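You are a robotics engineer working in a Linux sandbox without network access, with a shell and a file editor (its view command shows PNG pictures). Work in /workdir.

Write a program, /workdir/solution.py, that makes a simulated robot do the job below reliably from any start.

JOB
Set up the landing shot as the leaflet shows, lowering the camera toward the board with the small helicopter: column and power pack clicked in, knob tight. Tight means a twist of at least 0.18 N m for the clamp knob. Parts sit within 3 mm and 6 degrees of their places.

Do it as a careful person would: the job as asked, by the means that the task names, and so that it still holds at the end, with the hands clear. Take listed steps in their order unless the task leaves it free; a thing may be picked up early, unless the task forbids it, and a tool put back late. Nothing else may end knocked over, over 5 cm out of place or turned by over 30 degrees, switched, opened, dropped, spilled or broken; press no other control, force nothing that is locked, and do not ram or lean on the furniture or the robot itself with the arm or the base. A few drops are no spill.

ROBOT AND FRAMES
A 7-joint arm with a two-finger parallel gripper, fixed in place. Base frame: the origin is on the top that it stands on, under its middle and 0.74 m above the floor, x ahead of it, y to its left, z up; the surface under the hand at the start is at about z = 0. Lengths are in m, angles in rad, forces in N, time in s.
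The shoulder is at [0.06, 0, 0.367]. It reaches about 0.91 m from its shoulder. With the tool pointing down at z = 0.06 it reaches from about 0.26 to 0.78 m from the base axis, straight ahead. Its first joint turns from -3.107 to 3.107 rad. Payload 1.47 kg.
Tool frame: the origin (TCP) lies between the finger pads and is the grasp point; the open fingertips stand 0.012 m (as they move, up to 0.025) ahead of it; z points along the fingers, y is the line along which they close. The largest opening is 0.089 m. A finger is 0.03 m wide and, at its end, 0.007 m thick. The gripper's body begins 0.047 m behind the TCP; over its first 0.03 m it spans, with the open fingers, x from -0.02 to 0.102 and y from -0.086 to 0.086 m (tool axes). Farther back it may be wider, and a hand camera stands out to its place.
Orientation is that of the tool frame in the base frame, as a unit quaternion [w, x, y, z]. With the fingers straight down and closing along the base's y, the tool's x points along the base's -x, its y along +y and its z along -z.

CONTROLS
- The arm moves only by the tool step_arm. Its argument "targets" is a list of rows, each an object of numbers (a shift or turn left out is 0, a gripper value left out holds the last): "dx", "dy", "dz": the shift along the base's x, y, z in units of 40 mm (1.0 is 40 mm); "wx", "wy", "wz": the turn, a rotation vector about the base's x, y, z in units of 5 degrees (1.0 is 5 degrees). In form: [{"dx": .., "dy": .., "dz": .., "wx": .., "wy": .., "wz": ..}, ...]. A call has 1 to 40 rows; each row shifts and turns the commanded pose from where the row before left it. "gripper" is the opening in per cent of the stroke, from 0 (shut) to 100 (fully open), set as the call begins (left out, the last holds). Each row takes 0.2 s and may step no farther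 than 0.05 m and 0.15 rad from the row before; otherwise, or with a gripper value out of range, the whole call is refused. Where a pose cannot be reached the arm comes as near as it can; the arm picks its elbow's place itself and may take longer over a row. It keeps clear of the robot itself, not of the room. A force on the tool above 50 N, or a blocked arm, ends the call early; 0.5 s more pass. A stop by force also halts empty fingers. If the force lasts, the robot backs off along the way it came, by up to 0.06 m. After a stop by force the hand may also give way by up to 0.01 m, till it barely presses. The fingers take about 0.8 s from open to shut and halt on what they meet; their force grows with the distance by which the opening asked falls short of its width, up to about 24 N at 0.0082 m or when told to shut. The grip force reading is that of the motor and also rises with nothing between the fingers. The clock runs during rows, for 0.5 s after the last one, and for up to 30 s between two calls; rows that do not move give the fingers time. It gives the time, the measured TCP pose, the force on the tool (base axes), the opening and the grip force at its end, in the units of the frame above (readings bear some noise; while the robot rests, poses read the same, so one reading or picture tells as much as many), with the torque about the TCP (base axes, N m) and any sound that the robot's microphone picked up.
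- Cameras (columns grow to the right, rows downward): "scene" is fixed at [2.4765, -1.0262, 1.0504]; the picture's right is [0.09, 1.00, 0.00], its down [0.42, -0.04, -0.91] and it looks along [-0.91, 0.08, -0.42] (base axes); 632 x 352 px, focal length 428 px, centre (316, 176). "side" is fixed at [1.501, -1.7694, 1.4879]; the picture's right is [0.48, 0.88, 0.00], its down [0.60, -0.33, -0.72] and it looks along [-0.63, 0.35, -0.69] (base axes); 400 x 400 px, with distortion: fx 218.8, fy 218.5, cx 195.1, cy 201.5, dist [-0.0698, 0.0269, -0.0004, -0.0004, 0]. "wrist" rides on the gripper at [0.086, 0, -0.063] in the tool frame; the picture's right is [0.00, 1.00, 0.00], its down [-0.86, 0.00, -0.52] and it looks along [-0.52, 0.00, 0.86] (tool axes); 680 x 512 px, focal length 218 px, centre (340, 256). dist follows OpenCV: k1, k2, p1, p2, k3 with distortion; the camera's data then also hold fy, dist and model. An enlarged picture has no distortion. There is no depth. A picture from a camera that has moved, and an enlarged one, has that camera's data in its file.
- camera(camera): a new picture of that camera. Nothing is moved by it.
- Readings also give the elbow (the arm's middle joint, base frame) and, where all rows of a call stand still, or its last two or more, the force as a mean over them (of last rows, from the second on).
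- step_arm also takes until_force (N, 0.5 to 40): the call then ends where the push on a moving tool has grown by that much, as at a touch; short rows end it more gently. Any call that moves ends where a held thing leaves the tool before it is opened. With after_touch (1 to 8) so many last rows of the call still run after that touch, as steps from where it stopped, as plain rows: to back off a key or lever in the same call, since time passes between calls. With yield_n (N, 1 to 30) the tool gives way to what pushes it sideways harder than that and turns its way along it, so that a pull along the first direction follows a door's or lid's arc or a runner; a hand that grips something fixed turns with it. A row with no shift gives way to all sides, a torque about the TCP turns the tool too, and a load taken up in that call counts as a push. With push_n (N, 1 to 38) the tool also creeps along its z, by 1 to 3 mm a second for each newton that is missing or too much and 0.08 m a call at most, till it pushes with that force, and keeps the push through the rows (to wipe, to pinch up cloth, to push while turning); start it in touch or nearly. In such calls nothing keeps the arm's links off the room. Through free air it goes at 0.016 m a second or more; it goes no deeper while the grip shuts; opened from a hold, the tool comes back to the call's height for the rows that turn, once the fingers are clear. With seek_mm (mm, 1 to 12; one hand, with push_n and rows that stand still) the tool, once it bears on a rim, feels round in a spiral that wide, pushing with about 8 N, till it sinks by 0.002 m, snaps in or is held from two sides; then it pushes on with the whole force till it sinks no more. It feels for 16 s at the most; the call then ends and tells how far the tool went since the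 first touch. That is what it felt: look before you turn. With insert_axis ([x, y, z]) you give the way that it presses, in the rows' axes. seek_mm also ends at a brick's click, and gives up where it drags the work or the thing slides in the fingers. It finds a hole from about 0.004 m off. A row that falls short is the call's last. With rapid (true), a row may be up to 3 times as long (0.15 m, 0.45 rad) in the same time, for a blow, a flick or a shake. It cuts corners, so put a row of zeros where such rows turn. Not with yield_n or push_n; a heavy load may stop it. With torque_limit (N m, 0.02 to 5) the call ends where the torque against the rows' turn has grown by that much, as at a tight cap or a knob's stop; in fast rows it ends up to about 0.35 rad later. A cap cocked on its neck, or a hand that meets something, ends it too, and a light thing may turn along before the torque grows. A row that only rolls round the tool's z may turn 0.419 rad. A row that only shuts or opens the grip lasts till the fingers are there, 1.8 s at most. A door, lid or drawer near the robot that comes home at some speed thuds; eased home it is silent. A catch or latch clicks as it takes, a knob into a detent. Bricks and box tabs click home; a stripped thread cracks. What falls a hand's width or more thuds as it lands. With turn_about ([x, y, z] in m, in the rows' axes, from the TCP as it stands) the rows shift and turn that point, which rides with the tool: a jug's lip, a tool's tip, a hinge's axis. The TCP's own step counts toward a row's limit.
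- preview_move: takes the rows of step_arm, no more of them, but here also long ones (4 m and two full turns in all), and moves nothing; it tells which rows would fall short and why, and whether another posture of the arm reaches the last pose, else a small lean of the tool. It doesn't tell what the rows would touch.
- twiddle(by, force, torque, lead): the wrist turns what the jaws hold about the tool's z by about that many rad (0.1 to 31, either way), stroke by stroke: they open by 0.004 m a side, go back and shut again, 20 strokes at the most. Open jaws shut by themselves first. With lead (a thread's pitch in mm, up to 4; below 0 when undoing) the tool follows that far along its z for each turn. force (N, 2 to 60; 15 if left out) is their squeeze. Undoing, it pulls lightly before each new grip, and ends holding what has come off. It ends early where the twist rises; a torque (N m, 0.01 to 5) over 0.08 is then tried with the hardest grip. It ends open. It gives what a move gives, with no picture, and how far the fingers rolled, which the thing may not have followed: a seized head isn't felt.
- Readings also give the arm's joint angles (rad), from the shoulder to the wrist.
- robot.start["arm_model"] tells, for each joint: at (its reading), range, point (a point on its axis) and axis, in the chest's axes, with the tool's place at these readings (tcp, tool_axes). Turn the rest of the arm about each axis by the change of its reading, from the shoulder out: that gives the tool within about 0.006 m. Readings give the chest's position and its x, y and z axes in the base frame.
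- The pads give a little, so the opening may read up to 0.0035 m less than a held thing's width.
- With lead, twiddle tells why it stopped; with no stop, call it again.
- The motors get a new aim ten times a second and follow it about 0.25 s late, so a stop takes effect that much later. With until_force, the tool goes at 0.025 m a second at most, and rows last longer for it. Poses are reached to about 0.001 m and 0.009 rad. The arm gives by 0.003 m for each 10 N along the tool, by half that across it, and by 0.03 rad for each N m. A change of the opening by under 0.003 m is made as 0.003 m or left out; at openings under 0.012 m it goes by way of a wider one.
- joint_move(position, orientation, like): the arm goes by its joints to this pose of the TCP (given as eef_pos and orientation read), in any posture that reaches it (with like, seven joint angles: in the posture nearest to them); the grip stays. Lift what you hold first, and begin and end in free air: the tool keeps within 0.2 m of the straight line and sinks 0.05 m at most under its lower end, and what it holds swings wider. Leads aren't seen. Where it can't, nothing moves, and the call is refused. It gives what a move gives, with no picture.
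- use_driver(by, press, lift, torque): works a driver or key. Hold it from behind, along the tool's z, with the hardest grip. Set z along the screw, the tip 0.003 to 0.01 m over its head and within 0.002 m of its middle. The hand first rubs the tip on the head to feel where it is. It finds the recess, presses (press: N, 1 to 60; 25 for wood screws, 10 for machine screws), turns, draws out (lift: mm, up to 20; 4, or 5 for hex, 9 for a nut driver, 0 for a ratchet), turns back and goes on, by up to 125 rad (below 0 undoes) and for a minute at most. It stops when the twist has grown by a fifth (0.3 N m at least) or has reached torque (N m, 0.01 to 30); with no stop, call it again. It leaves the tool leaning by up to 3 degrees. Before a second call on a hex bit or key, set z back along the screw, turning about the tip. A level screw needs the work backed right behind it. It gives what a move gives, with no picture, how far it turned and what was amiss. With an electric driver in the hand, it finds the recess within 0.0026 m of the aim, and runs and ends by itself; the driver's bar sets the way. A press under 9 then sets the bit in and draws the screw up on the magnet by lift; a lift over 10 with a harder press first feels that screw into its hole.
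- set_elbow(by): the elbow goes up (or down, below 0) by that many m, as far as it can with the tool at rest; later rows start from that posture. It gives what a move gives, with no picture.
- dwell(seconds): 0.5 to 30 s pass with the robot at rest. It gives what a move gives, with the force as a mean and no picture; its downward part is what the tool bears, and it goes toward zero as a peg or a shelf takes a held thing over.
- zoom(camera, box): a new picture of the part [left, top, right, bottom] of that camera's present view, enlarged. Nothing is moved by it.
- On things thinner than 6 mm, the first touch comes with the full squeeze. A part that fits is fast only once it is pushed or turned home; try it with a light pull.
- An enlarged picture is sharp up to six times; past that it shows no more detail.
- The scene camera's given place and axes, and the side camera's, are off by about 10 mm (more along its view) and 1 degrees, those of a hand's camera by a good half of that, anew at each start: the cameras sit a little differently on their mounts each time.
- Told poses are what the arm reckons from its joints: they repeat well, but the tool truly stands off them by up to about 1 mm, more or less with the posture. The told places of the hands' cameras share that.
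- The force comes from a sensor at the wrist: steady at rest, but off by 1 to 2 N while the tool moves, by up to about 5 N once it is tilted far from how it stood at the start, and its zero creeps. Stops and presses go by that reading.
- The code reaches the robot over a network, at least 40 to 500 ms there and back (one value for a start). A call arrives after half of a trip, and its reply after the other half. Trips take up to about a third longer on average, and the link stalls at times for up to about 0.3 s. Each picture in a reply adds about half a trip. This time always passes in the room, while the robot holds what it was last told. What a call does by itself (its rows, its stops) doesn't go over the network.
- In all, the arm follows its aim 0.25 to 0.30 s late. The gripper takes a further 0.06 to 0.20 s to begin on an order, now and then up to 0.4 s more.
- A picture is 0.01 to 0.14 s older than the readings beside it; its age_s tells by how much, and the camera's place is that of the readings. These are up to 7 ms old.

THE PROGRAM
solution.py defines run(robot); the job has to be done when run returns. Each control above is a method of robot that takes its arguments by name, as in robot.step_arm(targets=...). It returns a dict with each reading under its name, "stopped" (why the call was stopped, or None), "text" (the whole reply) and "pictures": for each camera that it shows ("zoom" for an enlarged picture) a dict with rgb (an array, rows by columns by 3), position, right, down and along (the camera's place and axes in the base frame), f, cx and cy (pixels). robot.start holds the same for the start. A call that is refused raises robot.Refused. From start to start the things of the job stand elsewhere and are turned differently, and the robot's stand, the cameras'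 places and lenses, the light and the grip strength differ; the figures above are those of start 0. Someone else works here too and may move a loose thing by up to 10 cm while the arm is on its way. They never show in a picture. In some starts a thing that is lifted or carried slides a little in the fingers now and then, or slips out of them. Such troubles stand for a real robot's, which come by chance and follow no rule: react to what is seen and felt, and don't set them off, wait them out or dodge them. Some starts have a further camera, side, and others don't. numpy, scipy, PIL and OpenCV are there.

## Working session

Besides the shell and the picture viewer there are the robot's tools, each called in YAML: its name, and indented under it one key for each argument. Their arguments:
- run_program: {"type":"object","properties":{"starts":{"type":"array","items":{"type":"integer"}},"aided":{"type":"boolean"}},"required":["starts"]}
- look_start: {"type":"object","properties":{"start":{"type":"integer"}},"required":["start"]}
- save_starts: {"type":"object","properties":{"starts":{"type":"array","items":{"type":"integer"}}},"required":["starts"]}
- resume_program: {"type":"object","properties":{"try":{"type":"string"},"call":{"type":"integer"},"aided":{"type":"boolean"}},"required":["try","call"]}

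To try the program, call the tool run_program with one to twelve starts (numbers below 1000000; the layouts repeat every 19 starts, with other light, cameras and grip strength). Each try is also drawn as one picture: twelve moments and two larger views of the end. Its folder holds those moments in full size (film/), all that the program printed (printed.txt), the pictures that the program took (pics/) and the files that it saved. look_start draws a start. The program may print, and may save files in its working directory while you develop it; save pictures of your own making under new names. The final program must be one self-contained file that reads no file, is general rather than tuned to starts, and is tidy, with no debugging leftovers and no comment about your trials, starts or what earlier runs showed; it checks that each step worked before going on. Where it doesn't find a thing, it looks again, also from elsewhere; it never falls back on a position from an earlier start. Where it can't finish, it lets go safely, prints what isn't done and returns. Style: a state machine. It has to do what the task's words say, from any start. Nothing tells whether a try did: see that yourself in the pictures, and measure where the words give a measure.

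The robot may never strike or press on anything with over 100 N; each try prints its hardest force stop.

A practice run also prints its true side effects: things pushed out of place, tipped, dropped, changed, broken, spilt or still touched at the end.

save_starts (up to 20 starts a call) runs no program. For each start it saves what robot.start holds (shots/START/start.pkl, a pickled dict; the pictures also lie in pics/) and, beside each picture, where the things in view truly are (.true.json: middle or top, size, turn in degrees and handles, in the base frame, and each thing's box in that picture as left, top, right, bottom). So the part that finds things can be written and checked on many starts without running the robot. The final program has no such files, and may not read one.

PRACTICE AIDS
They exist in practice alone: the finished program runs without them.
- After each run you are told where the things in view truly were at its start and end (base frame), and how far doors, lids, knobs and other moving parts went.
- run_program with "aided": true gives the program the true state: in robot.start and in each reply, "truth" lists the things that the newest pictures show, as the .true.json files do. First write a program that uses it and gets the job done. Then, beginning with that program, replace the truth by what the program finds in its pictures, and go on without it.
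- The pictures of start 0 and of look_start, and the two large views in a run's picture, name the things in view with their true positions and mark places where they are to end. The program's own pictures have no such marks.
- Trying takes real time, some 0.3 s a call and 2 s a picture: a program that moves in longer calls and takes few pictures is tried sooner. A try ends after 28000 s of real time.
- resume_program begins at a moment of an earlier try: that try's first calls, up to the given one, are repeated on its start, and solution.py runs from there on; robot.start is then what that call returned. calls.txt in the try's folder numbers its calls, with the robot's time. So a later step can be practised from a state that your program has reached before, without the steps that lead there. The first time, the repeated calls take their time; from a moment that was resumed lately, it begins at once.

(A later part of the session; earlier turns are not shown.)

```bash
cd /workdir && ls && ls src dev && wc -l src/* && cat dev/build.sh && cat src/90_job.py
```

```text
dev
pics
runs
shots
solution.py
src
start0
dev:
ba.py
ba2.py
base.py
boardpar.pkl
boardpar2.pkl
boulders0.pkl
boulders1.pkl
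build.sh
carve.py
clip.py
clipped.pkl
dense_black.pkl
dense_white.pkl
devfit.py
devutil.py
e1.py
e2.py
e3.py
e4.py
e5.py
f1.py
f2.py
f3.py
f4.py
f5.py
final.py
final_candidate_1.py
final_candidate_2.py
keep.py
kin.py
layouts.pkl
layouts.py
layouts2.pkl
ld.py
leafcheck.py
lib.py
log.py
mk.sh
mont.py
pm.py
sim.py
sub.py
t1.py
t10.py
t11.py
t12.py
t13.py
t14.py
t15.py
t16.py
t17.py
t18.py
t19.py
t2.py
t20.py
t21.py
t22.py
t23.py
t24.py
t25.py
t26.py
t27.py
t28.py
t29.py
t3.py
t30.py
t31.py
t32.py
t4.py
t5.py
t6.py
t7.py
t8.py
t9.py
tr.sh
vis.py
x_drag.py
x_drop.py
x_drop2.py
x_drop3.py
x_fault.py
x_flip.py
x_script.py
x_skip.py

src:
00_head.py
10_shapes.py
20_parts.py
30_vision.py
40_detect.py
50_motion.py
55_grasp.py
60_pilot.py
70_spotter.py
90_job.py
    82 src/00_head.py
   165 src/10_shapes.py
   208 src/20_parts.py
   182 src/30_vision.py
   158 src/40_detect.py
   314 src/50_motion.py
   239 src/55_grasp.py
   226 src/60_pilot.py
   127 src/70_spotter.py
   464 src/90_job.py
  2165 total
#!/bin/bash
cd /workdir; cat src/*.py "$@" > solution.py; python -m py_compile solution.py && wc -l solution.py; rm -rf __pycache__


# ----------------------------------------------------------------- the job
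LOOKOUTS = [(0.25, -0.1), (0, -0.25), (-0.25, -0.1), (0, 0), (0.33, 0.1), (-0.33, 0.1), (0.3, -0.3), (-0.3, -0.3)]
SEARCH_HEIGHT = 0.18
HOVER = 0.008
SEATED = 0.003
PROUD = {COLUMN: 0.001, KNOB: 0.007, PACK: 0.0035}  # how high these rest till they are made fast
KNOB_TORQUE = 0.26
PUSHES = (8, 11, 14, 17, 20, 23, 26, 29, 32, 36)
SHIFT_TOLERANCE, TURN_TOLERANCE = 0.003, np.radians(6)
MOST_ATTEMPTS, MOST_TRIES, MOST_TROUBLES = 3, 12, 30


class Job:
    """The state machine: each state does one step, checks it and gives the next state."""

    def __init__(self, robot):
        self.scene = Scene()
        self.pilot = Pilot(robot, self.scene)
        self.arm, self.spotter = self.pilot.arm, Spotter(self.pilot)
        self.grasps = {part: Grasps(part, self.pilot.planner) for part in PARTS}
        self.tries, self.attempts, self.troubles, self.clicks = collections.Counter(), 0, 0, 0
        self.part = self.grasp = self.width = self.stage = self.goal = self.pull = None

    def run(self, state):
        while state is not None:
            try:
                state = state()
            except Exception as trouble:
                print(f'{state.__name__}: {trouble}')
                self.troubles += 1
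                state = (None if state == self.give_up else
                         self.recover if self.troubles < MOST_TROUBLES else self.give_up)
        missing = [part.name for part in PARTS if part not in self.scene.done]
        print('Not done: ' + ', '.join(missing) if missing else 'The landing shot is set up.')

    # Getting to know the table
    def find_board(self):
        arm, tried = self.arm, []
        view = arm.look()
        for way in (0, 0.8, -0.8, 1.6, -1.6, 0.4, -0.4, None):
            spot, self.scene.board = find_board(view)
            if self.scene.board is not None:
                self.scene.floor = SEARCH_HEIGHT
                return self.calibrate
            if way is not None:
                self.pilot.face(apply(flat(0, 0, way), (0.48, 0, 0)) if spot is None else spot, 0.45, 0.3, tried[-2:])
                tried.append(arm.pose)
                view = arm.look()
        raise Trouble('the board does not show')

    def calibrate(self):
        arm, scene, tried, views, seen = self.arm, self.scene, [], [], []
        for _ in range(10):
            self.pilot.face(scene.board[:3, 3], 0.3, 0.45, tried[-4:])
            tried.append(arm.pose)
            view = arm.look(apply(scene.board, BOARD.v), 0.03)
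            T = place_board(view, scene.board[:3, 3] * (1, 1, 0))
            if T is not None:
                views.append(view)
                seen.append(fit(BOARD, T, [view], np.array([0.02] * 3 + [0.03] * 3), 0.003)[0])
            if len(views) >= 5:
                mount, board, miss = calibrate(views[-5:], seen[-5:], scene.board)
                if miss < 0.0015:
                    arm.mount, scene.board = mount, board
                    return self.find_leaflet
        raise Trouble('the views of the board disagree')

    def find_leaflet(self):
        """Find where the leaflet stands, so as to keep clear of it."""
        scene, tried, fits = self.scene, [], []
        for needed in (0.62, 0.62, 0.55, 0.45):
            self.pilot.face(apply(scene.board, (0, 0.2, 0.12)), 0.36, 0.8, tried[-1:])
            tried.append(self.arm.pose)
            fits += fit_leaflet(self.arm.look(), scene.board)
            pose, support = best_fit(fits)
            if support > needed:
                scene.leaflet = pose
                return self.survey
        raise Trouble('the leaflet does not show')

    def survey(self):
        """Look over the table till every part is found, first where the lost ones were last."""
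        scene, tried = self.scene, {}
        scene.floor = SEARCH_HEIGHT
        self.search_rig()
        lost = [part for part in scene.missing() if part in scene.lost_at]
        places = [scene.lost_at[part] * (1, 1, 0) for part in lost]
        places += [apply(scene.board, (*lookout, 0)) for lookout in LOOKOUTS]
        for thorough, (k, place) in itertools.product((False, True), enumerate(places)):
            if scene.missing():
                try:
                    self.pilot.face(place, 0.42, 0.2 + 0.3 * thorough, tried.get(k, ()))
                except Trouble:
                    continue
                tried[k] = [self.arm.pose]
                self.spotter.scan(thorough)
                if k < len(lost) and lost[k] in scene.missing():
                    self.spotter.identify([lost[k]], scene.ground_under(place), thorough)
                self.spotter.examine()
        part = self.next_part()
        if part in scene.missing():
            print(f'The {part.name} does not show.')
            self.tries[part] += 4
            return self.survey if self.tries[part] <= MOST_TRIES else self.give_up
        scene.floor = CARRY_HEIGHT
        return self.choose

    def search_rig(self):
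        """See whether a part that was lost near its seat up the rig has come to rest in or on it."""
        scene = self.scene
        for part in scene.missing():
            if part in scene.lost_at and part.bearer in scene.done:
                perch = scene.home(part) @ shift(0, 0, part.depth)
                if norm(apply(perch, part.balance) - scene.lost_at[part]) < 0.12:
                    scene.parts[part] = perch
                    scene.unsure.add(part)
                    self.pilot.back_out()
                    self.spotter.examine()

    def next_part(self):
        return next((part for part in self.scene.order if part not in self.scene.done), None)

    def later_parts(self):
        return [part for part in self.scene.order if part in self.scene.parts and part not in self.scene.done][1:]

    # Fetching a part
    def choose(self):
        """Decide which part to take: the one that is due, unless a later one should be moved first."""
        self.grasp = None
        self.spotter.examine()
        self.part = part = self.next_part()
        if part is None:
            return self.inspect
        if part not in self.scene.parts:
            return self.survey
        if part not in SCENERY and not self.tries[part]:
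            self.part = next(filter(self.is_hemmed_in, self.later_parts()), part)
        return self.plan

    def is_hemmed_in(self, part):
        """Whether a later part should be moved now, as the rig would be in the way of getting it."""
        scene, cost = self.scene, self.grasps[part].least_cost
        return self.tries[part] < 4 and cost(scene.at_turn_of(part)) > cost(scene) + 1

    def plan(self):
        """Plan how to take the part, and whether it goes home or to another place on the table."""
        scene, part, is_due = self.scene, self.part, self.part is self.next_part()
        self.tries[part] += 1
        if self.tries[part] > MOST_TRIES:
            return self.give_up
        may_be_upside_down = part is PACK and self.is_home(part, 1)
        plan = self.grasps[part].plan(scene, may_be_upside_down or not is_due)
        if plan is None:
            return self.make_room
        self.grasp, twin, self.stage = plan
        scene.parts[part], self.width = scene.parts[part] @ twin, self.grasps[part].widths[self.grasp]
        return self.approach

    def make_room(self):
        """Get at a part that can't be grasped: move a later one, or draw it out, or take placed scenery away."""
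        scene, part, self.pull = self.scene, self.part, None
        if part is not self.next_part():
            raise Trouble(f'no way to move the {part.name}')
        blocker = self.blocker(self.later_parts())
        if blocker is None and not self.is_home(part, 3):
            self.pull = self.grasps[part].plan_drag(scene, self.arm.q)
        if blocker is None and (self.pull is None or self.tries[part] > 5):
            blocker = self.blocker(self.later_parts() + [other for other in SCENERY if other in scene.done])
        if blocker is not None:
            scene.put_off(blocker, part)
            self.part = blocker
            return self.plan
        if self.pull is None:
            raise Trouble(f'no way to grasp the {part.name}')
        return self.drag

    def blocker(self, loose):
        """Of the fewest loose parts that must go to let the hand at the one that is due, the easiest to take."""
        scene, cost = self.scene, self.grasps[self.part].least_cost
        loose = sorted(loose, key=lambda part: norm((scene.parts[part] - scene.parts[self.part])[:3, 3]))[:4]
        loose.sort(key=lambda part: self.grasps[part].least_cost(scene))
        sets, now = (gone for count in (1, 2, 3) for gone in itertools.combinations(loose, count)), cost(scene)
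        return next((gone[0] for gone in sets if cost(scene, *gone) < now - 0.5), None)

    def drag(self):
        """Draw the part into the open with the shut fingertips on its top."""
        arm, pilot, scene, (tool, q, move) = self.arm, self.pilot, self.scene, self.pull
        arm.set_opening(0)
        pilot.travel(pilot.above(tool @ BACK_OFF), q)
        arm.go_to(tool @ BACK_OFF)
        pilot.slide_to(shift(0, 0, 0.005) @ tool)
        if pilot.lower(tool[2, 3], 3) < -0.004:
            raise Trouble(f'the fingertips missed the {self.part.name}')
        arm.move_by(-0.001 * UP)
        start = arm.pose
        arm.move_by(move, step=0.004, until_force=10)
        scene.parts[self.part] = shift(*(arm.pose - start)[:2, 3], 0) @ scene.parts[self.part]
        scene.unsure.add(self.part)
        arm.move_by(0.004 * UP)
        pilot.back_out()
        return self.choose

    def grasp_pose(self):
        return self.scene.parts[self.part] @ self.grasps[self.part].poses[self.grasp]

    def has_moved(self, planned):
        """Look at the part again; tells whether it is gone, or too far from where the plan had it."""
        part, scene = self.part, self.scene
        if part in scene.parts:
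            self.spotter.relocate(part, [self.arm.look(apply(scene.parts[part], part.shape.v), 0.02)])
        if part not in scene.parts or part in scene.unsure:
            self.grasps[part].shunned += [planned] * (self.tries[part] > 2)
            return True
        tool = self.grasp_pose()
        return (norm(tool[:3, 3] - planned[:3, 3]) > 0.012 or norm(rotation_between(tool, planned)) > 0.2
                or hand_gaps(tool[None], self.width, LEAST_SLACK, scene.boxes(part))[0] < -0.001)

    def approach(self):
        """Go over the part and see that it and its neighbours are still there."""
        part, scene, tool = self.part, self.scene, self.grasp_pose()
        q, cost = self.grasps[part].postures(tool[None], scene.boxes(part), 0.06, near=self.arm.q)
        if np.isinf(cost[0]):
            raise Trouble(f'the {part.name} is out of reach')
        height = max(CARRY_HEIGHT, apply(scene.parts[part], part.shape.v)[:, 2].max() + 0.012)
        self.arm.set_opening(self.width + 0.022)
        self.pilot.travel(self.pilot.above(tool @ BACK_OFF, 0, height), q[0])
        self.spotter.scan()
        return self.choose if self.has_moved(tool) else self.pick

    def pick(self):
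        """Slide in round the part, grip it and lift it, unless it only needs turning in its seat."""
        arm, pilot, part, tool = self.arm, self.pilot, self.part, self.grasp_pose()
        arm.set_opening(widest_opening(tool, self.width, self.scene.boxes(part)))
        arm.go_to(tool @ BACK_OFF)
        if self.has_moved(tool):
            pilot.rise()
            return self.choose
        tool = self.grasp_pose()
        if not arm.can_move_to(tool):
            raise Trouble(f'the {part.name} is out of reach')
        arm.go_to(tool @ BACK_OFF)
        pilot.slide_to(tool)
        seated, self.attempts, self.clicks = part is CAMERA and self.is_home(part, np.inf), 0, arm.clicks
        pilot.take(part, self.width, np.isinf(self.grasps[part].aside[self.grasp]))
        if seated:
            self.goal = part.turned_like(self.scene.home(part), arm.pose @ pilot.in_hand)
            return self.true_up
        pilot.rise(part.depth + 0.03)
        return self.carry

    # Putting it in its place
    def carry(self):
        """Bring the part over its home, or over a place on the table where it can be taken anew."""
        pilot, part, scene = self.pilot, self.part, self.scene
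        self.attempts += 1
        self.spotter.measure_held(self.look_at_held())
        hold = self.grasps[part].only(inv(pilot.in_hand), self.width)
        for at_home, goals in self.destinations():
            rise = (part.depth if at_home else 0.03) + 0.03
            cost = hold.rate(goals, scene.boxes(), rise)[0]
            if not at_home:
                cost[clearance(carried(goals, part.spheres), scene.boxes()) < 0.008] = np.inf
            if np.isfinite(cost).any():
                goals = goals[cost < cost.min() + 0.3]
                q, cost = hold.postures(goals @ hold.poses[0], scene.boxes(), rise, -1, self.arm.q)
                if np.isfinite(cost).any():
                    self.goal = goals[cost.argmin()]
                    pilot.travel(pilot.above(self.goal @ hold.poses[0], rise), q[cost.argmin()])
                    return self.align if at_home else self.set_down
        raise Trouble(f'there is no place for the {part.name} as it is held')

    def destinations(self):
        """Sets of poses for the held part, the most wanted first, and whether they are its home."""
        part, scene = self.part, self.scene
        if self.stage is not None:
            yield False, self.stage[None]
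        elif part is self.next_part() and self.attempts <= MOST_ATTEMPTS:
            yield True, scene.home(part) @ part.twins
        spots = scene.free_spots(part, self.arm.pose[:3, 3] * (1, 1, 0))
        for gap, stance in itertools.product((0, 0.004, 0.008), part.stances if spots else ()):
            yield False, np.array([flat(*spot[:2], yaw, gap) @ stance @ twin for spot in spots
                                   for yaw in YAWS for twin in part.twins])

    def look_at_held(self, *more):
        return self.arm.look(np.vstack([apply(self.arm.pose @ self.pilot.in_hand, self.part.shape.v), *more]))

    def set_down(self):
        """Stand the part on the table."""
        pilot = self.pilot
        self.spotter.measure_held(self.look_at_held())
        tool = self.goal @ inv(pilot.in_hand)
        self.arm.go_to(shift(0, 0, 0.03) @ tool, until_force=10)
        if pilot.lower(tool[2, 3], 3) > 0.012:
            self.stage = None
            raise Trouble(f'something is under the {self.part.name}')
        pilot.release(shift(0, 0, -apply(self.goal, self.part.hull)[:, 2].min()) @ self.goal)
        self.scene.unsure.add(self.part)
        return self.choose

    def align(self):
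        """Hover over the seat, and line the part up with it by pictures that show both."""
        arm, pilot, part = self.arm, self.pilot, self.part
        for slack in (1, 1, 1.5, 2):
            view = self.look_at_held(apply(self.goal, circle(0.03, part.depth, n=8)))
            self.spotter.measure_held(view)
            seat = self.spotter.measure_seat(part, view, [(part.shape, arm.pose @ pilot.in_hand)])
            self.goal = self.goal if seat is None else part.turned_like(seat, self.goal)
            tool = self.goal @ inv(pilot.in_hand)
            if hand_gaps(tool[None], self.width, LEAST_SLACK, self.scene.boxes())[0] < -0.001:
                raise Trouble(f'the {part.name} has slid in the fingers')
            tool[2, 3] += part.depth + HOVER
            off = max(norm(tool[:3, 3] - arm.aim[:3, 3]) / 0.002, norm(rotation_between(tool, arm.aim)) / 0.03)
            arm.go_to(tool, 0.008, until_force=10)
            if off < slack:
                return self.seat
        raise Trouble(f'the {part.name} does not hold still')

    def seat(self):
        """Feel the part down into its seat, and round for the hole if it bears on the rim."""
        arm, pilot, part = self.arm, self.pilot, self.part
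        level = (self.goal @ inv(pilot.in_hand))[2, 3] + PROUD.get(part, 0)
        left = pilot.lower(level, 3 if part in SCENERY else 5)
        touched = left > -0.004
        if touched and not self.has_snapped() and (part is PACK or left > SEATED and part not in SCENERY):
            arm.step([{}] * 3, push_n=8, seek_mm=3, insert_axis=[0, 0, -1])
            left = arm.pose[2, 3] - level
        if not (self.has_snapped() or touched and left < SEATED + 0.002 * (part in SCENERY) and pilot.is_holding()):
            raise Trouble(f'the {part.name} does not find its seat')
        return {KNOB: self.tighten, CAMERA: self.true_up, PACK: self.true_up}.get(part, self.release)

    def has_snapped(self):
        """Whether the part has been heard to click in since it was taken."""
        return self.part in (COLUMN, PACK) and self.arm.clicks > self.clicks

    def true_up(self):
        """Turn the held part into line where it sits, as nothing keeps the camera from turning in the lamp."""
        T = self.arm.aim @ self.pilot.in_hand
        self.arm.go_to(T @ flat(0, 0, rotation_between(T, self.goal)[2]) @ inv(self.pilot.in_hand))
        return self.release

    def tighten(self):
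        """Screw the knob down till it is tight."""
        arm = self.arm
        for _ in range(5):
            arm.read(arm.call('twiddle', by=20, force=15, torque=KNOB_TORQUE, lead=1.25))
            if arm.stopped:
                break
        tight = 'rose to the torque' in str(arm.stopped)
        self.pilot.release(self.goal)
        if not tight:
            raise Trouble('the knob does not get tight')
        return self.check

    def release(self):
        self.pilot.release(self.goal)
        return self.press if self.part in (COLUMN, PACK) and not self.has_snapped() else self.check

    def press(self):
        """Press the part home with the shut fingertips till it snaps in."""
        arm, pilot, part, scene = self.arm, self.pilot, self.part, self.scene
        top = apply(self.goal, (0, 0, part.shape.v[:, 2].max() + fingertip(0)))
        tools = np.array([frame(self.goal[:3, :3] @ turn(0, 0, yaw) @ turn(0, np.pi, 0), top)
                          for yaw in np.arange(8) * np.pi / 4])
        q, cost = self.grasps[part].postures(tools, scene.boxes(), 0, near=arm.q)
        gap = clearance(carried(tools, hand_spheres(0)[PAD_SPHERES:]), scene.boxes(part))
        cost += np.where(gap > 0.004, 2 * np.maximum(0, 1 - gap / 0.03), np.inf)
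        if np.isinf(cost.min()):
            raise Trouble(f'the top of the {part.name} is out of reach')
        tool = tools[cost.argmin()]
        pilot.travel(tool @ BACK_OFF, q[cost.argmin()])
        arm.set_opening(0)
        arm.go_to(shift(0, 0, 0.012) @ tool)
        if -0.0025 < pilot.lower(tool[2, 3] + PROUD[part], 4) < 0.005:
            for force in PUSHES:
                if not self.has_snapped() and norm((arm.pose - tool)[:2, 3]) < 0.0055:
                    arm.step([{}] * 8, push_n=force)
        arm.go_to(tool @ BACK_OFF, 0.008)
        if not self.has_snapped():
            raise Trouble(f'the {part.name} did not snap in')
        return self.check

    # Checking
    def is_home(self, part, share):
        """Whether a part was seen at its home: within this share of the tolerances where it is free to stray."""
        scene = self.scene
        if part not in scene.parts or part.bearer not in (None, *scene.parts):
            return False
        home = scene.home(part)
        T = part.turned_like(scene.parts[part], home)
        shifted = norm(T[:3, 3] - home[:3, 3]) / SHIFT_TOLERANCE
        turned_off = norm(rotation_between(T, home)) / TURN_TOLERANCE
        if part in SCENERY:
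            return max(shifted, turned_off) < share
        return (part in scene.fast or max(shifted, turned_off) < 1.5) and (part is not CAMERA or turned_off < share)

    def check(self):
        """See that the part sits as it should, and well within the tolerances."""
        part, scene = self.part, self.scene
        parts = [BRACKET, KNOB] if part is KNOB else [part]
        if part in PROUD:
            scene.fast.update(PARTS[len(SCENERY):PARTS.index(part) + 1])
        self.spotter.measure_placed(parts, apply(self.goal, part.shape.middle), 0.2, 2)
        if self.is_home(part, 0.6 if self.tries[part] < 6 else 0.9):
            scene.done.add(part)
        return self.choose

    def inspect(self):
        """With the hand clear, see that nothing has been disturbed."""
        scene = self.scene
        self.spotter.measure_placed(PARTS, apply(scene.board, (0, -0.02, 0.1)), 0.32, 3)
        scene.done = {part for part in PARTS if self.is_home(part, 0.8 if self.tries[part] < 6 else 1)}
        return None if self.next_part() is None else self.choose

    # Trouble
    def recover(self):
        """Get clear of things, then go on with what the hand holds, or look again."""
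        arm, pilot, scene, part = self.arm, self.pilot, self.scene, self.part
        arm.rest()
        if scene.board is None or arm.mount is CAMERA_IN_TOOL:
            return self.find_board
        if scene.leaflet is None:
            return self.find_leaflet
        if pilot.held is not None and self.has_snapped():
            return self.release
        if pilot.is_holding():
            astray = pilot.has_lost_grip() or self.attempts > MOST_ATTEMPTS + 1
            pilot.sag = part.shape.radius if astray else pilot.sag
            pilot.lift_out()
            return self.unload if astray else self.carry
        if pilot.held is not None:
            scene.lost_at[part], pilot.held = apply(arm.pose @ pilot.in_hand, part.balance), None
        elif part in scene.parts and part not in scene.fast | scene.done:
            scene.unsure.add(part)
            if self.grasp is not None:
                self.grasps[part].shunned.append(self.grasp_pose())
        pilot.back_out()
        return self.survey

    def unload(self):
        """Take a part that has gone astray in the fingers to a free place, put it down and look for it anew."""
        arm, pilot, scene = self.arm, self.pilot, self.scene
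        spots = scene.free_spots(self.part, arm.pose[:3, 3] * (1, 1, 0))
        tools = np.array([flat(*spot[:2], yaw) @ frame(arm.pose[:3, :3]) for spot in spots for yaw in YAWS])
        high, low = over(tools, pilot.load()), over(tools, hand_spheres(arm.width), height=0.01)
        q, cost = pilot.planner.postures(np.stack([high, low], 1), scene.boxes(), arm.q)
        cost += 40 * (0.05 - clearance(carried(low, pilot.load() + (0, 0, 0, 0.01)), scene.boxes()))
        if np.isfinite(cost.min()):
            pilot.travel(high[cost.argmin()], q[cost.argmin()])
        pilot.let_down()
        scene.lose(self.part)
        return self.survey

    def give_up(self):
        """Let go of what the hand holds, and get clear."""
        if self.pilot.is_holding():
            self.pilot.let_down()
        self.pilot.back_out()


def run(robot):
    job = Job(robot)
    job.run(job.find_board)
```

```bash
cd /workdir && cat src/00_head.py src/50_motion.py
```

```text
"""Build the landing shot rig with the hand camera and the wrist force sensor.

The board calibrates the camera. Each part is found by fitting its model to the pictures, picked
with a grasp that is clear both where it lies and where it goes (or turned on the table first),
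measured in the hand, seated by feel and checked. The states are the methods of Job.
"""
import collections
import copy
import functools
import itertools

import cv2
import numpy as np
from scipy.optimize import least_squares
from scipy.spatial import ConvexHull
from scipy.spatial.transform import Rotation as Rot

UP = np.array([0., 0., 1.])


class Trouble(Exception):
    """A step did not go as planned."""


class Refusal(Trouble):
    """The robot would not take a call, and has not moved."""


# ------------------------------------------------------------------ frames
def frame(R=None, p=(0, 0, 0)):
    T = np.eye(4)
    T[:3, 3] = p
    if R is not None:
        T[:3, :3] = R
    return T


def turn(*w):
    return Rot.from_rotvec(w).as_matrix()


def shift(x, y, z):
    return frame(None, (x, y, z))


def flat(x, y, yaw, z=0.):
    return frame(turn(0, 0, yaw), (x, y, z))


def twist(x):
    return frame(turn(*x[3:6]), x[:3])


def inv(T):
    return frame(T[:3, :3].T, -T[:3, :3].T @ T[:3, 3])


def apply(T, points):
    """Points carried by one pose, or by each of a stack of poses."""
    points = np.asarray(points)
    moved = points @ np.swapaxes(T[..., :3, :3], -1, -2)
    return moved + (T[..., None, :3, 3] if points.ndim > 1 else T[..., :3, 3])


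def rotation_between(A, B):
    return Rot.from_matrix(B[:3, :3] @ A[:3, :3].T).as_rotvec()


def yaw_of(T):
    return np.arctan2(T[1, 0] - T[0, 1], T[0, 0] + T[1, 1])


def levelled(T):
    return flat(*T[:2, 3], yaw_of(T), T[2, 3])


def norm(v, axis=-1):
    return np.linalg.norm(v, axis=axis)


def unit(v):
    return v / (norm(v)[..., None] + 1e-15)


# -------------------------------------------------------------- kinematics
class Kinematics:
    """Forward and inverse kinematics for many poses at once, from the robot's own arm model."""

    def __init__(self, start):
        model, chest = start['arm_model'], np.array(start['chest position'])
        self.at = np.array(model['at'])
        self.lo, self.hi = np.array(model['range']).T
        self.point, self.axis = np.array(model['point']) + chest, unit(np.array(model['axis']))
        self.tool = frame(Rot.from_matrix(np.array(model['tool_axes']).T).as_matrix(), model['tcp'] + chest)
        self.cross = np.cross(np.eye(3), self.axis[:, None])
        self.bends = np.linspace(3.1, 0.42, 60)
        span = self.forward(np.outer(self.bends, np.eye(7)[3]))[1][:, 4] - self.point[1]
        self.spans, self.leans = norm(span), np.arctan2(span[:, 0], span[:, 2])

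    def forward(self, q):
        """Tool poses, points on the joints' axes and those axes for rows of joint angles."""
        d = np.atleast_2d(q) - self.at
        R, t = np.broadcast_to(np.eye(3), (len(d), 3, 3)), np.zeros((len(d), 3))
        points, axes = np.empty((2, len(d), 7, 3))
        sin, versine = np.sin(d)[..., None, None], 1 - np.cos(d)[..., None, None]
        for j, K in enumerate(self.cross):
            points[:, j], axes[:, j] = R @ self.point[j] + t, R @ self.axis[j]
            R = R @ (np.eye(3) + sin[:, j] * K + versine[:, j] * (K @ K))
            t = points[:, j] - R @ self.point[j]
        T = np.tile(np.eye(4), (len(d), 1, 1))
        T[:, :3, :3], T[:, :3, 3] = R, t
        return T @ self.tool, points, axes

    def inverse(self, goals, q, rounds=20, margin=0.06):
        """Damped least squares from the seeds q; gives the angles and which rows reached their goal."""
        lo, hi = self.lo + margin, self.hi - margin
        q = np.clip(np.atleast_2d(q), lo, hi)
        goals, live = np.broadcast_to(goals, (len(q), 4, 4)), np.arange(len(q))
        for _ in range(rounds):
            T, points, axes = self.forward(q[live])
            spin = Rot.from_matrix(goals[live, :3, :3] @ T[:, :3, :3].transpose(0, 2, 1)).as_rotvec()
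            miss = np.hstack([goals[live, :3, 3] - T[:, :3, 3], 0.3 * spin])
            J = np.concatenate([np.cross(axes, T[:, None, :3, 3] - points), 0.3 * axes], 2).transpose(0, 2, 1)
            off = norm(miss) > 2e-4
            live, miss, J = live[off], miss[off], J[off]
            if not len(live):
                break
            size = norm(miss)[:, None]
            miss, damping = miss * np.minimum(1, 0.12 / size), (1e-5 + 0.02 * np.minimum(size, 0.1))[..., None]
            for _ in range(2):
                Jt = J.transpose(0, 2, 1)
                dq = (Jt @ np.linalg.solve(J @ Jt + damping * np.eye(6), miss[..., None]))[..., 0]
                J = J * ~(((q[live] <= lo) & (dq < 0)) | ((q[live] >= hi) & (dq > 0)))[:, None]
            q[live] = np.clip(q[live] + dq, lo, hi)
        return q, ~np.isin(np.arange(len(q)), live)

    def seeds(self, goals):
        """For each goal, rough postures with the elbow up or to a side and the wrist either way."""
        out = []
        span = apply(goals, (0, 0, -0.247)) - self.point[1]
        reach = np.hypot(span[:, 0], span[:, 1])
        span[:, :2] *= (1 - 0.04 / np.maximum(reach, 0.08))[:, None]
        for swing in (0, 0.7, -0.7):
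            q = np.zeros((len(goals), 7))
            q[:, 2], q[:, 3] = swing, np.interp(norm(span), self.spans, self.bends)
            q[:, 1] = np.arctan2(norm(span[:, :2]), span[:, 2]) - np.interp(norm(span), self.spans, self.leans)
            wrist = self.forward(q)[1][:, 4] - self.point[1]
            q[:, 0] = np.arctan2(span[:, 1], span[:, 0]) - np.arctan2(wrist[:, 1], wrist[:, 0])
            M = self.forward(q)[0][:, :3, :3].transpose(0, 2, 1) @ goals[:, :3, :3]
            for way in (1, -1):
                q[:, 4] = np.arctan2(-way * M[:, 1, 2], -way * M[:, 0, 2])
                q[:, 5] = way * np.arccos(np.clip(M[:, 2, 2], -1, 1))
                q[:, 6] = np.arctan2(-way * M[:, 2, 1], way * M[:, 2, 0])
                out.append(q.copy())
        return np.stack(out, 1)

    def strain(self, q):
        """How awkward postures are: near the joints' ends, stretched out or with the elbow swung aside."""
        room = np.minimum(q - self.lo, self.hi - q)
        return ((np.maximum(0, 1 - room / 0.45) ** 2).sum(-1) + np.maximum(0, 1.1 - q[..., 3])
                + 0.15 * np.abs(q[..., 2]) + 0.05 * np.abs(q[..., 4]) + 0.3 * (q[..., 5] < 0.25))


# ---------------------------------------------------------------- planning
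def clearance(spheres, boxes):
    """The least gap between each set of spheres (..., n, 4) and the boxes, up to 0.05."""
    points, radii = spheres[..., :3].reshape(-1, 3), spheres[..., 3].ravel()
    gap = np.full(len(points), 0.05)
    for T, half, rounded in boxes:
        span = np.abs(T[:3, :3]) @ half + 0.05
        near = np.nonzero(np.abs(points[:, 0] - T[0, 3]) - radii < span[0])[0]
        near = near[(np.abs(points[near, 1:] - T[1:3, 3]) - radii[near, None] < span[1:]).all(1)]
        if len(near):
            local = np.abs((points[near] - T[:3, 3]) @ T[:3, :3])
            out = np.column_stack([norm(local[:, :2]) - half[0], local[:, 2] - half[2]]) if rounded else local - half
            gap[near] = np.minimum(gap[near], norm(np.maximum(out, 0)) + np.minimum(out.max(1), 0) - radii[near])
    return gap.reshape(spheres.shape[:-1]).min(-1)


def lowest(T, spheres):
    """The height of the lowest point of spheres that ride on one pose or on each of a stack of poses."""
    return (T[..., 2, :3] @ spheres[:, :3].T - spheres[:, 3]).min(-1) + T[..., 2, 3]


def placed(T, boxes):
    return [(T @ pose, half, rounded) for pose, half, rounded in boxes]


def carried(T, spheres):
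    """Spheres (n, 4) carried by one pose or by each of a stack of poses."""
    centres = apply(T, spheres[:, :3])
    return np.concatenate([centres, np.broadcast_to(spheres[:, 3:], centres.shape[:-1] + (1,))], -1)


class Planner:
    """Finds clear postures and clear ways between them."""

    def __init__(self, start):
        self.kin = Kinematics(start)
        self.random = np.random.default_rng(0)

    def gaps(self, q, boxes, load=None):
        """For rows of joint angles, the least gap of the arm's links and of the spheres riding on the tool."""
        T, points, axes = self.kin.forward(q)
        shoulder, elbow, wrist, flange = points[:, 1], points[:, 3], points[:, 4], T[:, :3, 3] - 0.247 * T[:, :3, 2]
        links = [(wrist - s * axes[:, 4], r) for s, r in ((0, 0.062), (0.07, 0.068), (0.15, 0.066), (0.23, 0.066))]
        links += [(wrist + s * axes[:, 5], 0.052) for s in (-0.04, 0.04)]
        links += [((wrist + flange) / 2, 0.056), (elbow, 0.1), (elbow / 2 + (wrist - 0.23 * axes[:, 4]) / 2, 0.075)]
        spheres = np.stack([np.column_stack([centre, np.full(len(T), r)]) for centre, r in links], 1)
        gap = np.minimum(clearance(spheres, boxes), (spheres[..., 2] - spheres[..., 3]).min(1))
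        if load is not None:
            spheres = carried(T, load)
            gap = np.minimum(gap, clearance(spheres, boxes))
            for share in (0.3, 0.65, 1):
                upper_arm = shoulder + share * (elbow - shoulder)
                gap = np.minimum(gap, (norm(spheres[..., :3] - upper_arm[:, None]) - spheres[..., 3]).min(1) - 0.085)
        return gap

    def postures(self, tracks, boxes, near=None):
        """For each track of tool poses (n, k, 4, 4), the best posture at its first pose from which the
        arm follows all of it with its links clear, and that posture's cost (infinite without one)."""
        seeds = self.kin.seeds(tracks[:, -1])
        if near is not None:
            seeds = np.concatenate([seeds, np.broadcast_to(near, (len(seeds), 1, 7))], 1)
        n, m = seeds.shape[:2]
        q, cost, live = seeds.reshape(-1, 7), np.zeros(n * m), np.arange(n * m)
        for k in reversed(range(tracks.shape[1])):
            if len(live):
                new, good = self.kin.inverse(tracks[live // m, k], q[live])
                if k < tracks.shape[1] - 1:
                    good &= np.abs(new - q[live]).max(1) < 0.9
                gap = self.gaps(new, boxes)
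                cost[live] = np.maximum(cost[live], self.kin.strain(new) + np.maximum(0, 1 - gap / 0.04))
                q[live] = new
                live = live[good & (gap > 0.005)]
        if near is not None:
            cost += 0.04 * np.abs(q - near).sum(1)
        cost = np.where(np.isin(np.arange(n * m), live), cost, np.inf).reshape(n, m)
        best = cost.argmin(1)
        return q.reshape(n, m, 7)[np.arange(n), best], cost.min(1)

    def route(self, start, goal, boxes, load, floor, low):
        """Joint waypoints from start to goal that keep the load above a floor (and if it can be, low),
        and everything well clear."""
        for headroom, margin in [(0.045, 0.03), (0.1, 0.03), (1, 0.035), (1, 0.022), (1, 0.012)][0 if low else 2:]:
            way = self.search(start, goal, boxes, load, floor, headroom, margin)
            if way is not None:
                return way
        raise Trouble('no clear way for the arm')

    def search(self, start, goal, boxes, load, floor, headroom, margin):
        """Grow trees from both ends till they meet, clear by a margin that narrows only close to the ends."""
        ends = np.array([start, goal])
        room = np.minimum(self.gaps(ends, boxes, load) - 0.003, margin)
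        heights = lowest(self.kin.forward(ends)[0], load)
        floor, ceiling = min(floor, *heights) - 0.01, max(heights) + headroom
        weights = np.array([1, 1, 0.7, 0.7, 0.4, 0.4, 0.2])

        def clear_share(a, b):
            q = np.linspace(a, b, int(norm((b - a) * weights) / 0.025) + 2)
            away = norm((q[:, None] - ends) * weights)
            height = lowest(self.kin.forward(q)[0], load)
            clear = self.gaps(q, boxes, load) > np.minimum((room + 0.06 * away).min(1), margin)
            clear &= (floor < height) & (height < ceiling)
            return 1 if clear.all() else (clear.argmin() - 1) / len(q)

        if clear_share(start, goal) == 1:
            return [goal]
        trees = [[(start, None)], [(goal, None)]]
        first = [(q, height + rise) for rise in (0.035, 0.08, 0.16, 0.26) for q, height in zip(ends, heights)]
        for attempt in range(400):
            if first:
                q, height = first.pop(0)
            else:
                q = start + self.random.uniform(-0.1, 1.1) * (goal - start)
                q += self.random.normal(size=7) * min(0.1 + 0.01 * attempt, 0.8)
                height = self.random.uniform(floor + 0.01, min(ceiling, max(heights) + 0.25))
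            T = self.kin.forward(q)[0][0]
            aim, links = self.kin.inverse(shift(0, 0, height - lowest(T, load)) @ T, q)[0][0], []
            for tree in trees:
                nearest = sorted(tree, key=lambda node: norm((node[0] - aim) * weights))[:2]
                share, parent = max(((clear_share(node[0], aim), node) for node in nearest), key=lambda way: way[0])
                if share == 1:
                    tree.append((aim, parent))
                    links.append(parent)
                elif share > 0.1 and attempt > 30:
                    tree.append((parent[0] + 0.7 * share * (aim - parent[0]), parent))
            if len(links) == 2:
                way = self.ancestry(links[0])[::-1] + [aim] + self.ancestry(links[1])
                short = [0]
                while short[-1] < len(way) - 1:
                    here = short[-1]
                    ahead = range(len(way) - 1, here + 1, -1)
                    short.append(next((k for k in ahead if clear_share(way[here], way[k]) == 1), here + 1))
                return [way[k] for k in short[1:]]
        return None

    @staticmethod
    def ancestry(node):
        return [node[0]] + (Planner.ancestry(node[1]) if node[1] is not None else [])


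# --------------------------------------------------------------- the robot
ROW_KEYS, ROW_UNITS = ('dx', 'dy', 'dz', 'wx', 'wy', 'wz'), np.repeat([0.04, np.radians(5)], 3)


class Arm:
    """The robot's controls in terms of poses, and its latest readings."""

    def __init__(self, robot):
        self.robot, self.mount, self.tone, self.clicks = robot, CAMERA_IN_TOOL, None, 0
        self.focal = None
        self.read(robot.start)

    def read(self, reply):
        w, x, y, z = reply['orientation']
        self.pose = frame(Rot.from_quat([x, y, z, w]).as_matrix(), reply['eef_pos'])
        self.q, self.width = np.array(reply['joint angles']), reply['width']
        self.force = np.array(reply.get('mean force', reply['contact_force']))
        self.stopped = reply['stopped']
        self.clicks += 'snap' in str(reply.get('heard'))
        self.aim = self.pose

    def call(self, control, **arguments):
        try:
            return getattr(self.robot, control)(**arguments)
        except self.robot.Refused as refusal:
            raise Refusal(str(refusal))

    @staticmethod
    def rows(move, spin, step):
        count = int(max(1, np.ceil(norm(move) / step), np.ceil(norm(spin) / 0.1)))
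        return [dict(zip(ROW_KEYS, (np.r_[move, spin] / ROW_UNITS / count).tolist()))] * count

    def step(self, rows, **options):
        """Run rows, and keep track of the commanded pose, about which the tool's own scatters."""
        for first in range(0, len(rows), 40):
            aim, some = self.aim, rows[first:first + 40]
            self.read(self.call('step_arm', targets=some, **options))
            if self.stopped:
                return False
            total = np.array([sum(row.get(key, 0) for row in some) for key in ROW_KEYS]) * ROW_UNITS
            aim = frame(turn(*total[3:]) @ aim[:3, :3], aim[:3, 3] + total[:3])
            miss = np.r_[self.pose[:3, 3] - aim[:3, 3], rotation_between(aim, self.pose)]
            if norm(miss[:3]) < 0.005 and 'push_n' not in options:
                miss *= 0.25 * total.any()
                self.aim = frame(turn(*miss[3:]) @ aim[:3, :3], aim[:3, 3] + miss[:3])
        return True

    def move_by(self, move, spin=(0, 0, 0), step=0.02, **options):
        """A straight move; tells whether it ran to its end."""
        return self.step(self.rows(move, spin, step), **options)

    def move_to(self, T, step=0.02, **options):
        return self.move_by(T[:3, 3] - self.aim[:3, 3], rotation_between(self.aim, T), step, **options)

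    def go_to(self, T, step=0.02, **options):
        """A straight move through what should be free air."""
        if not self.move_to(T, step, **options):
            raise Trouble(f'the arm was stopped: {self.stopped}')

    def can_move_to(self, T):
        rows = self.rows(T[:3, 3] - self.pose[:3, 3], rotation_between(self.pose, T), 0.02)
        return 'fall short' not in self.call('preview_move', targets=rows[:40])['text']

    def swing_to(self, T, q):
        x, y, z, w = Rot.from_matrix(T[:3, :3]).as_quat().tolist()
        self.read(self.call('joint_move', position=T[:3, 3].tolist(), orientation=[w, x, y, z], like=q.tolist()))
        if self.stopped:
            raise Trouble(f'the arm was stopped: {self.stopped}')
        self.aim = T

    def set_opening(self, width):
        if width == 0 or abs(width - self.width) > 0.002:
            self.step([{}], gripper=float(np.clip(100 * width / STROKE, 0, 100)))

    def rest(self):
        """Stand still for a moment; gives the mean force."""
        self.step([{}] * 3)
        return self.force

    def look(self, points=None, border=0.008):
        """A picture of the hand camera; with points, enlarged to them and a border round them."""
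        if points is not None:
            local = apply(inv(self.pose @ self.mount), points)
            depth = np.maximum(local[:, 2:], 0.02)
            uv = self.focal * local[:, :2] / depth + (340, 256)
            low, high = (uv - self.focal * border / depth).min(0), (uv + self.focal * border / depth).max(0)
            half = max(57, *((high - low) / 2 * (1, 4 / 3))) * np.array([1, 0.753])
            if half[0] < 310:
                middle = np.clip((low + high) / 2, half, (680, 512) - half)
                reply = self.call('zoom', camera='wrist', box=np.r_[middle - half, middle + half].astype(int).tolist())
                return View(reply['pictures']['zoom'], self.pose, self.mount, self.width, self.tone)
        view = View(self.call('camera', camera='wrist')['pictures']['wrist'], self.pose, self.mount, self.width)
        self.focal, self.tone = view.f, view.tone
        return view
```

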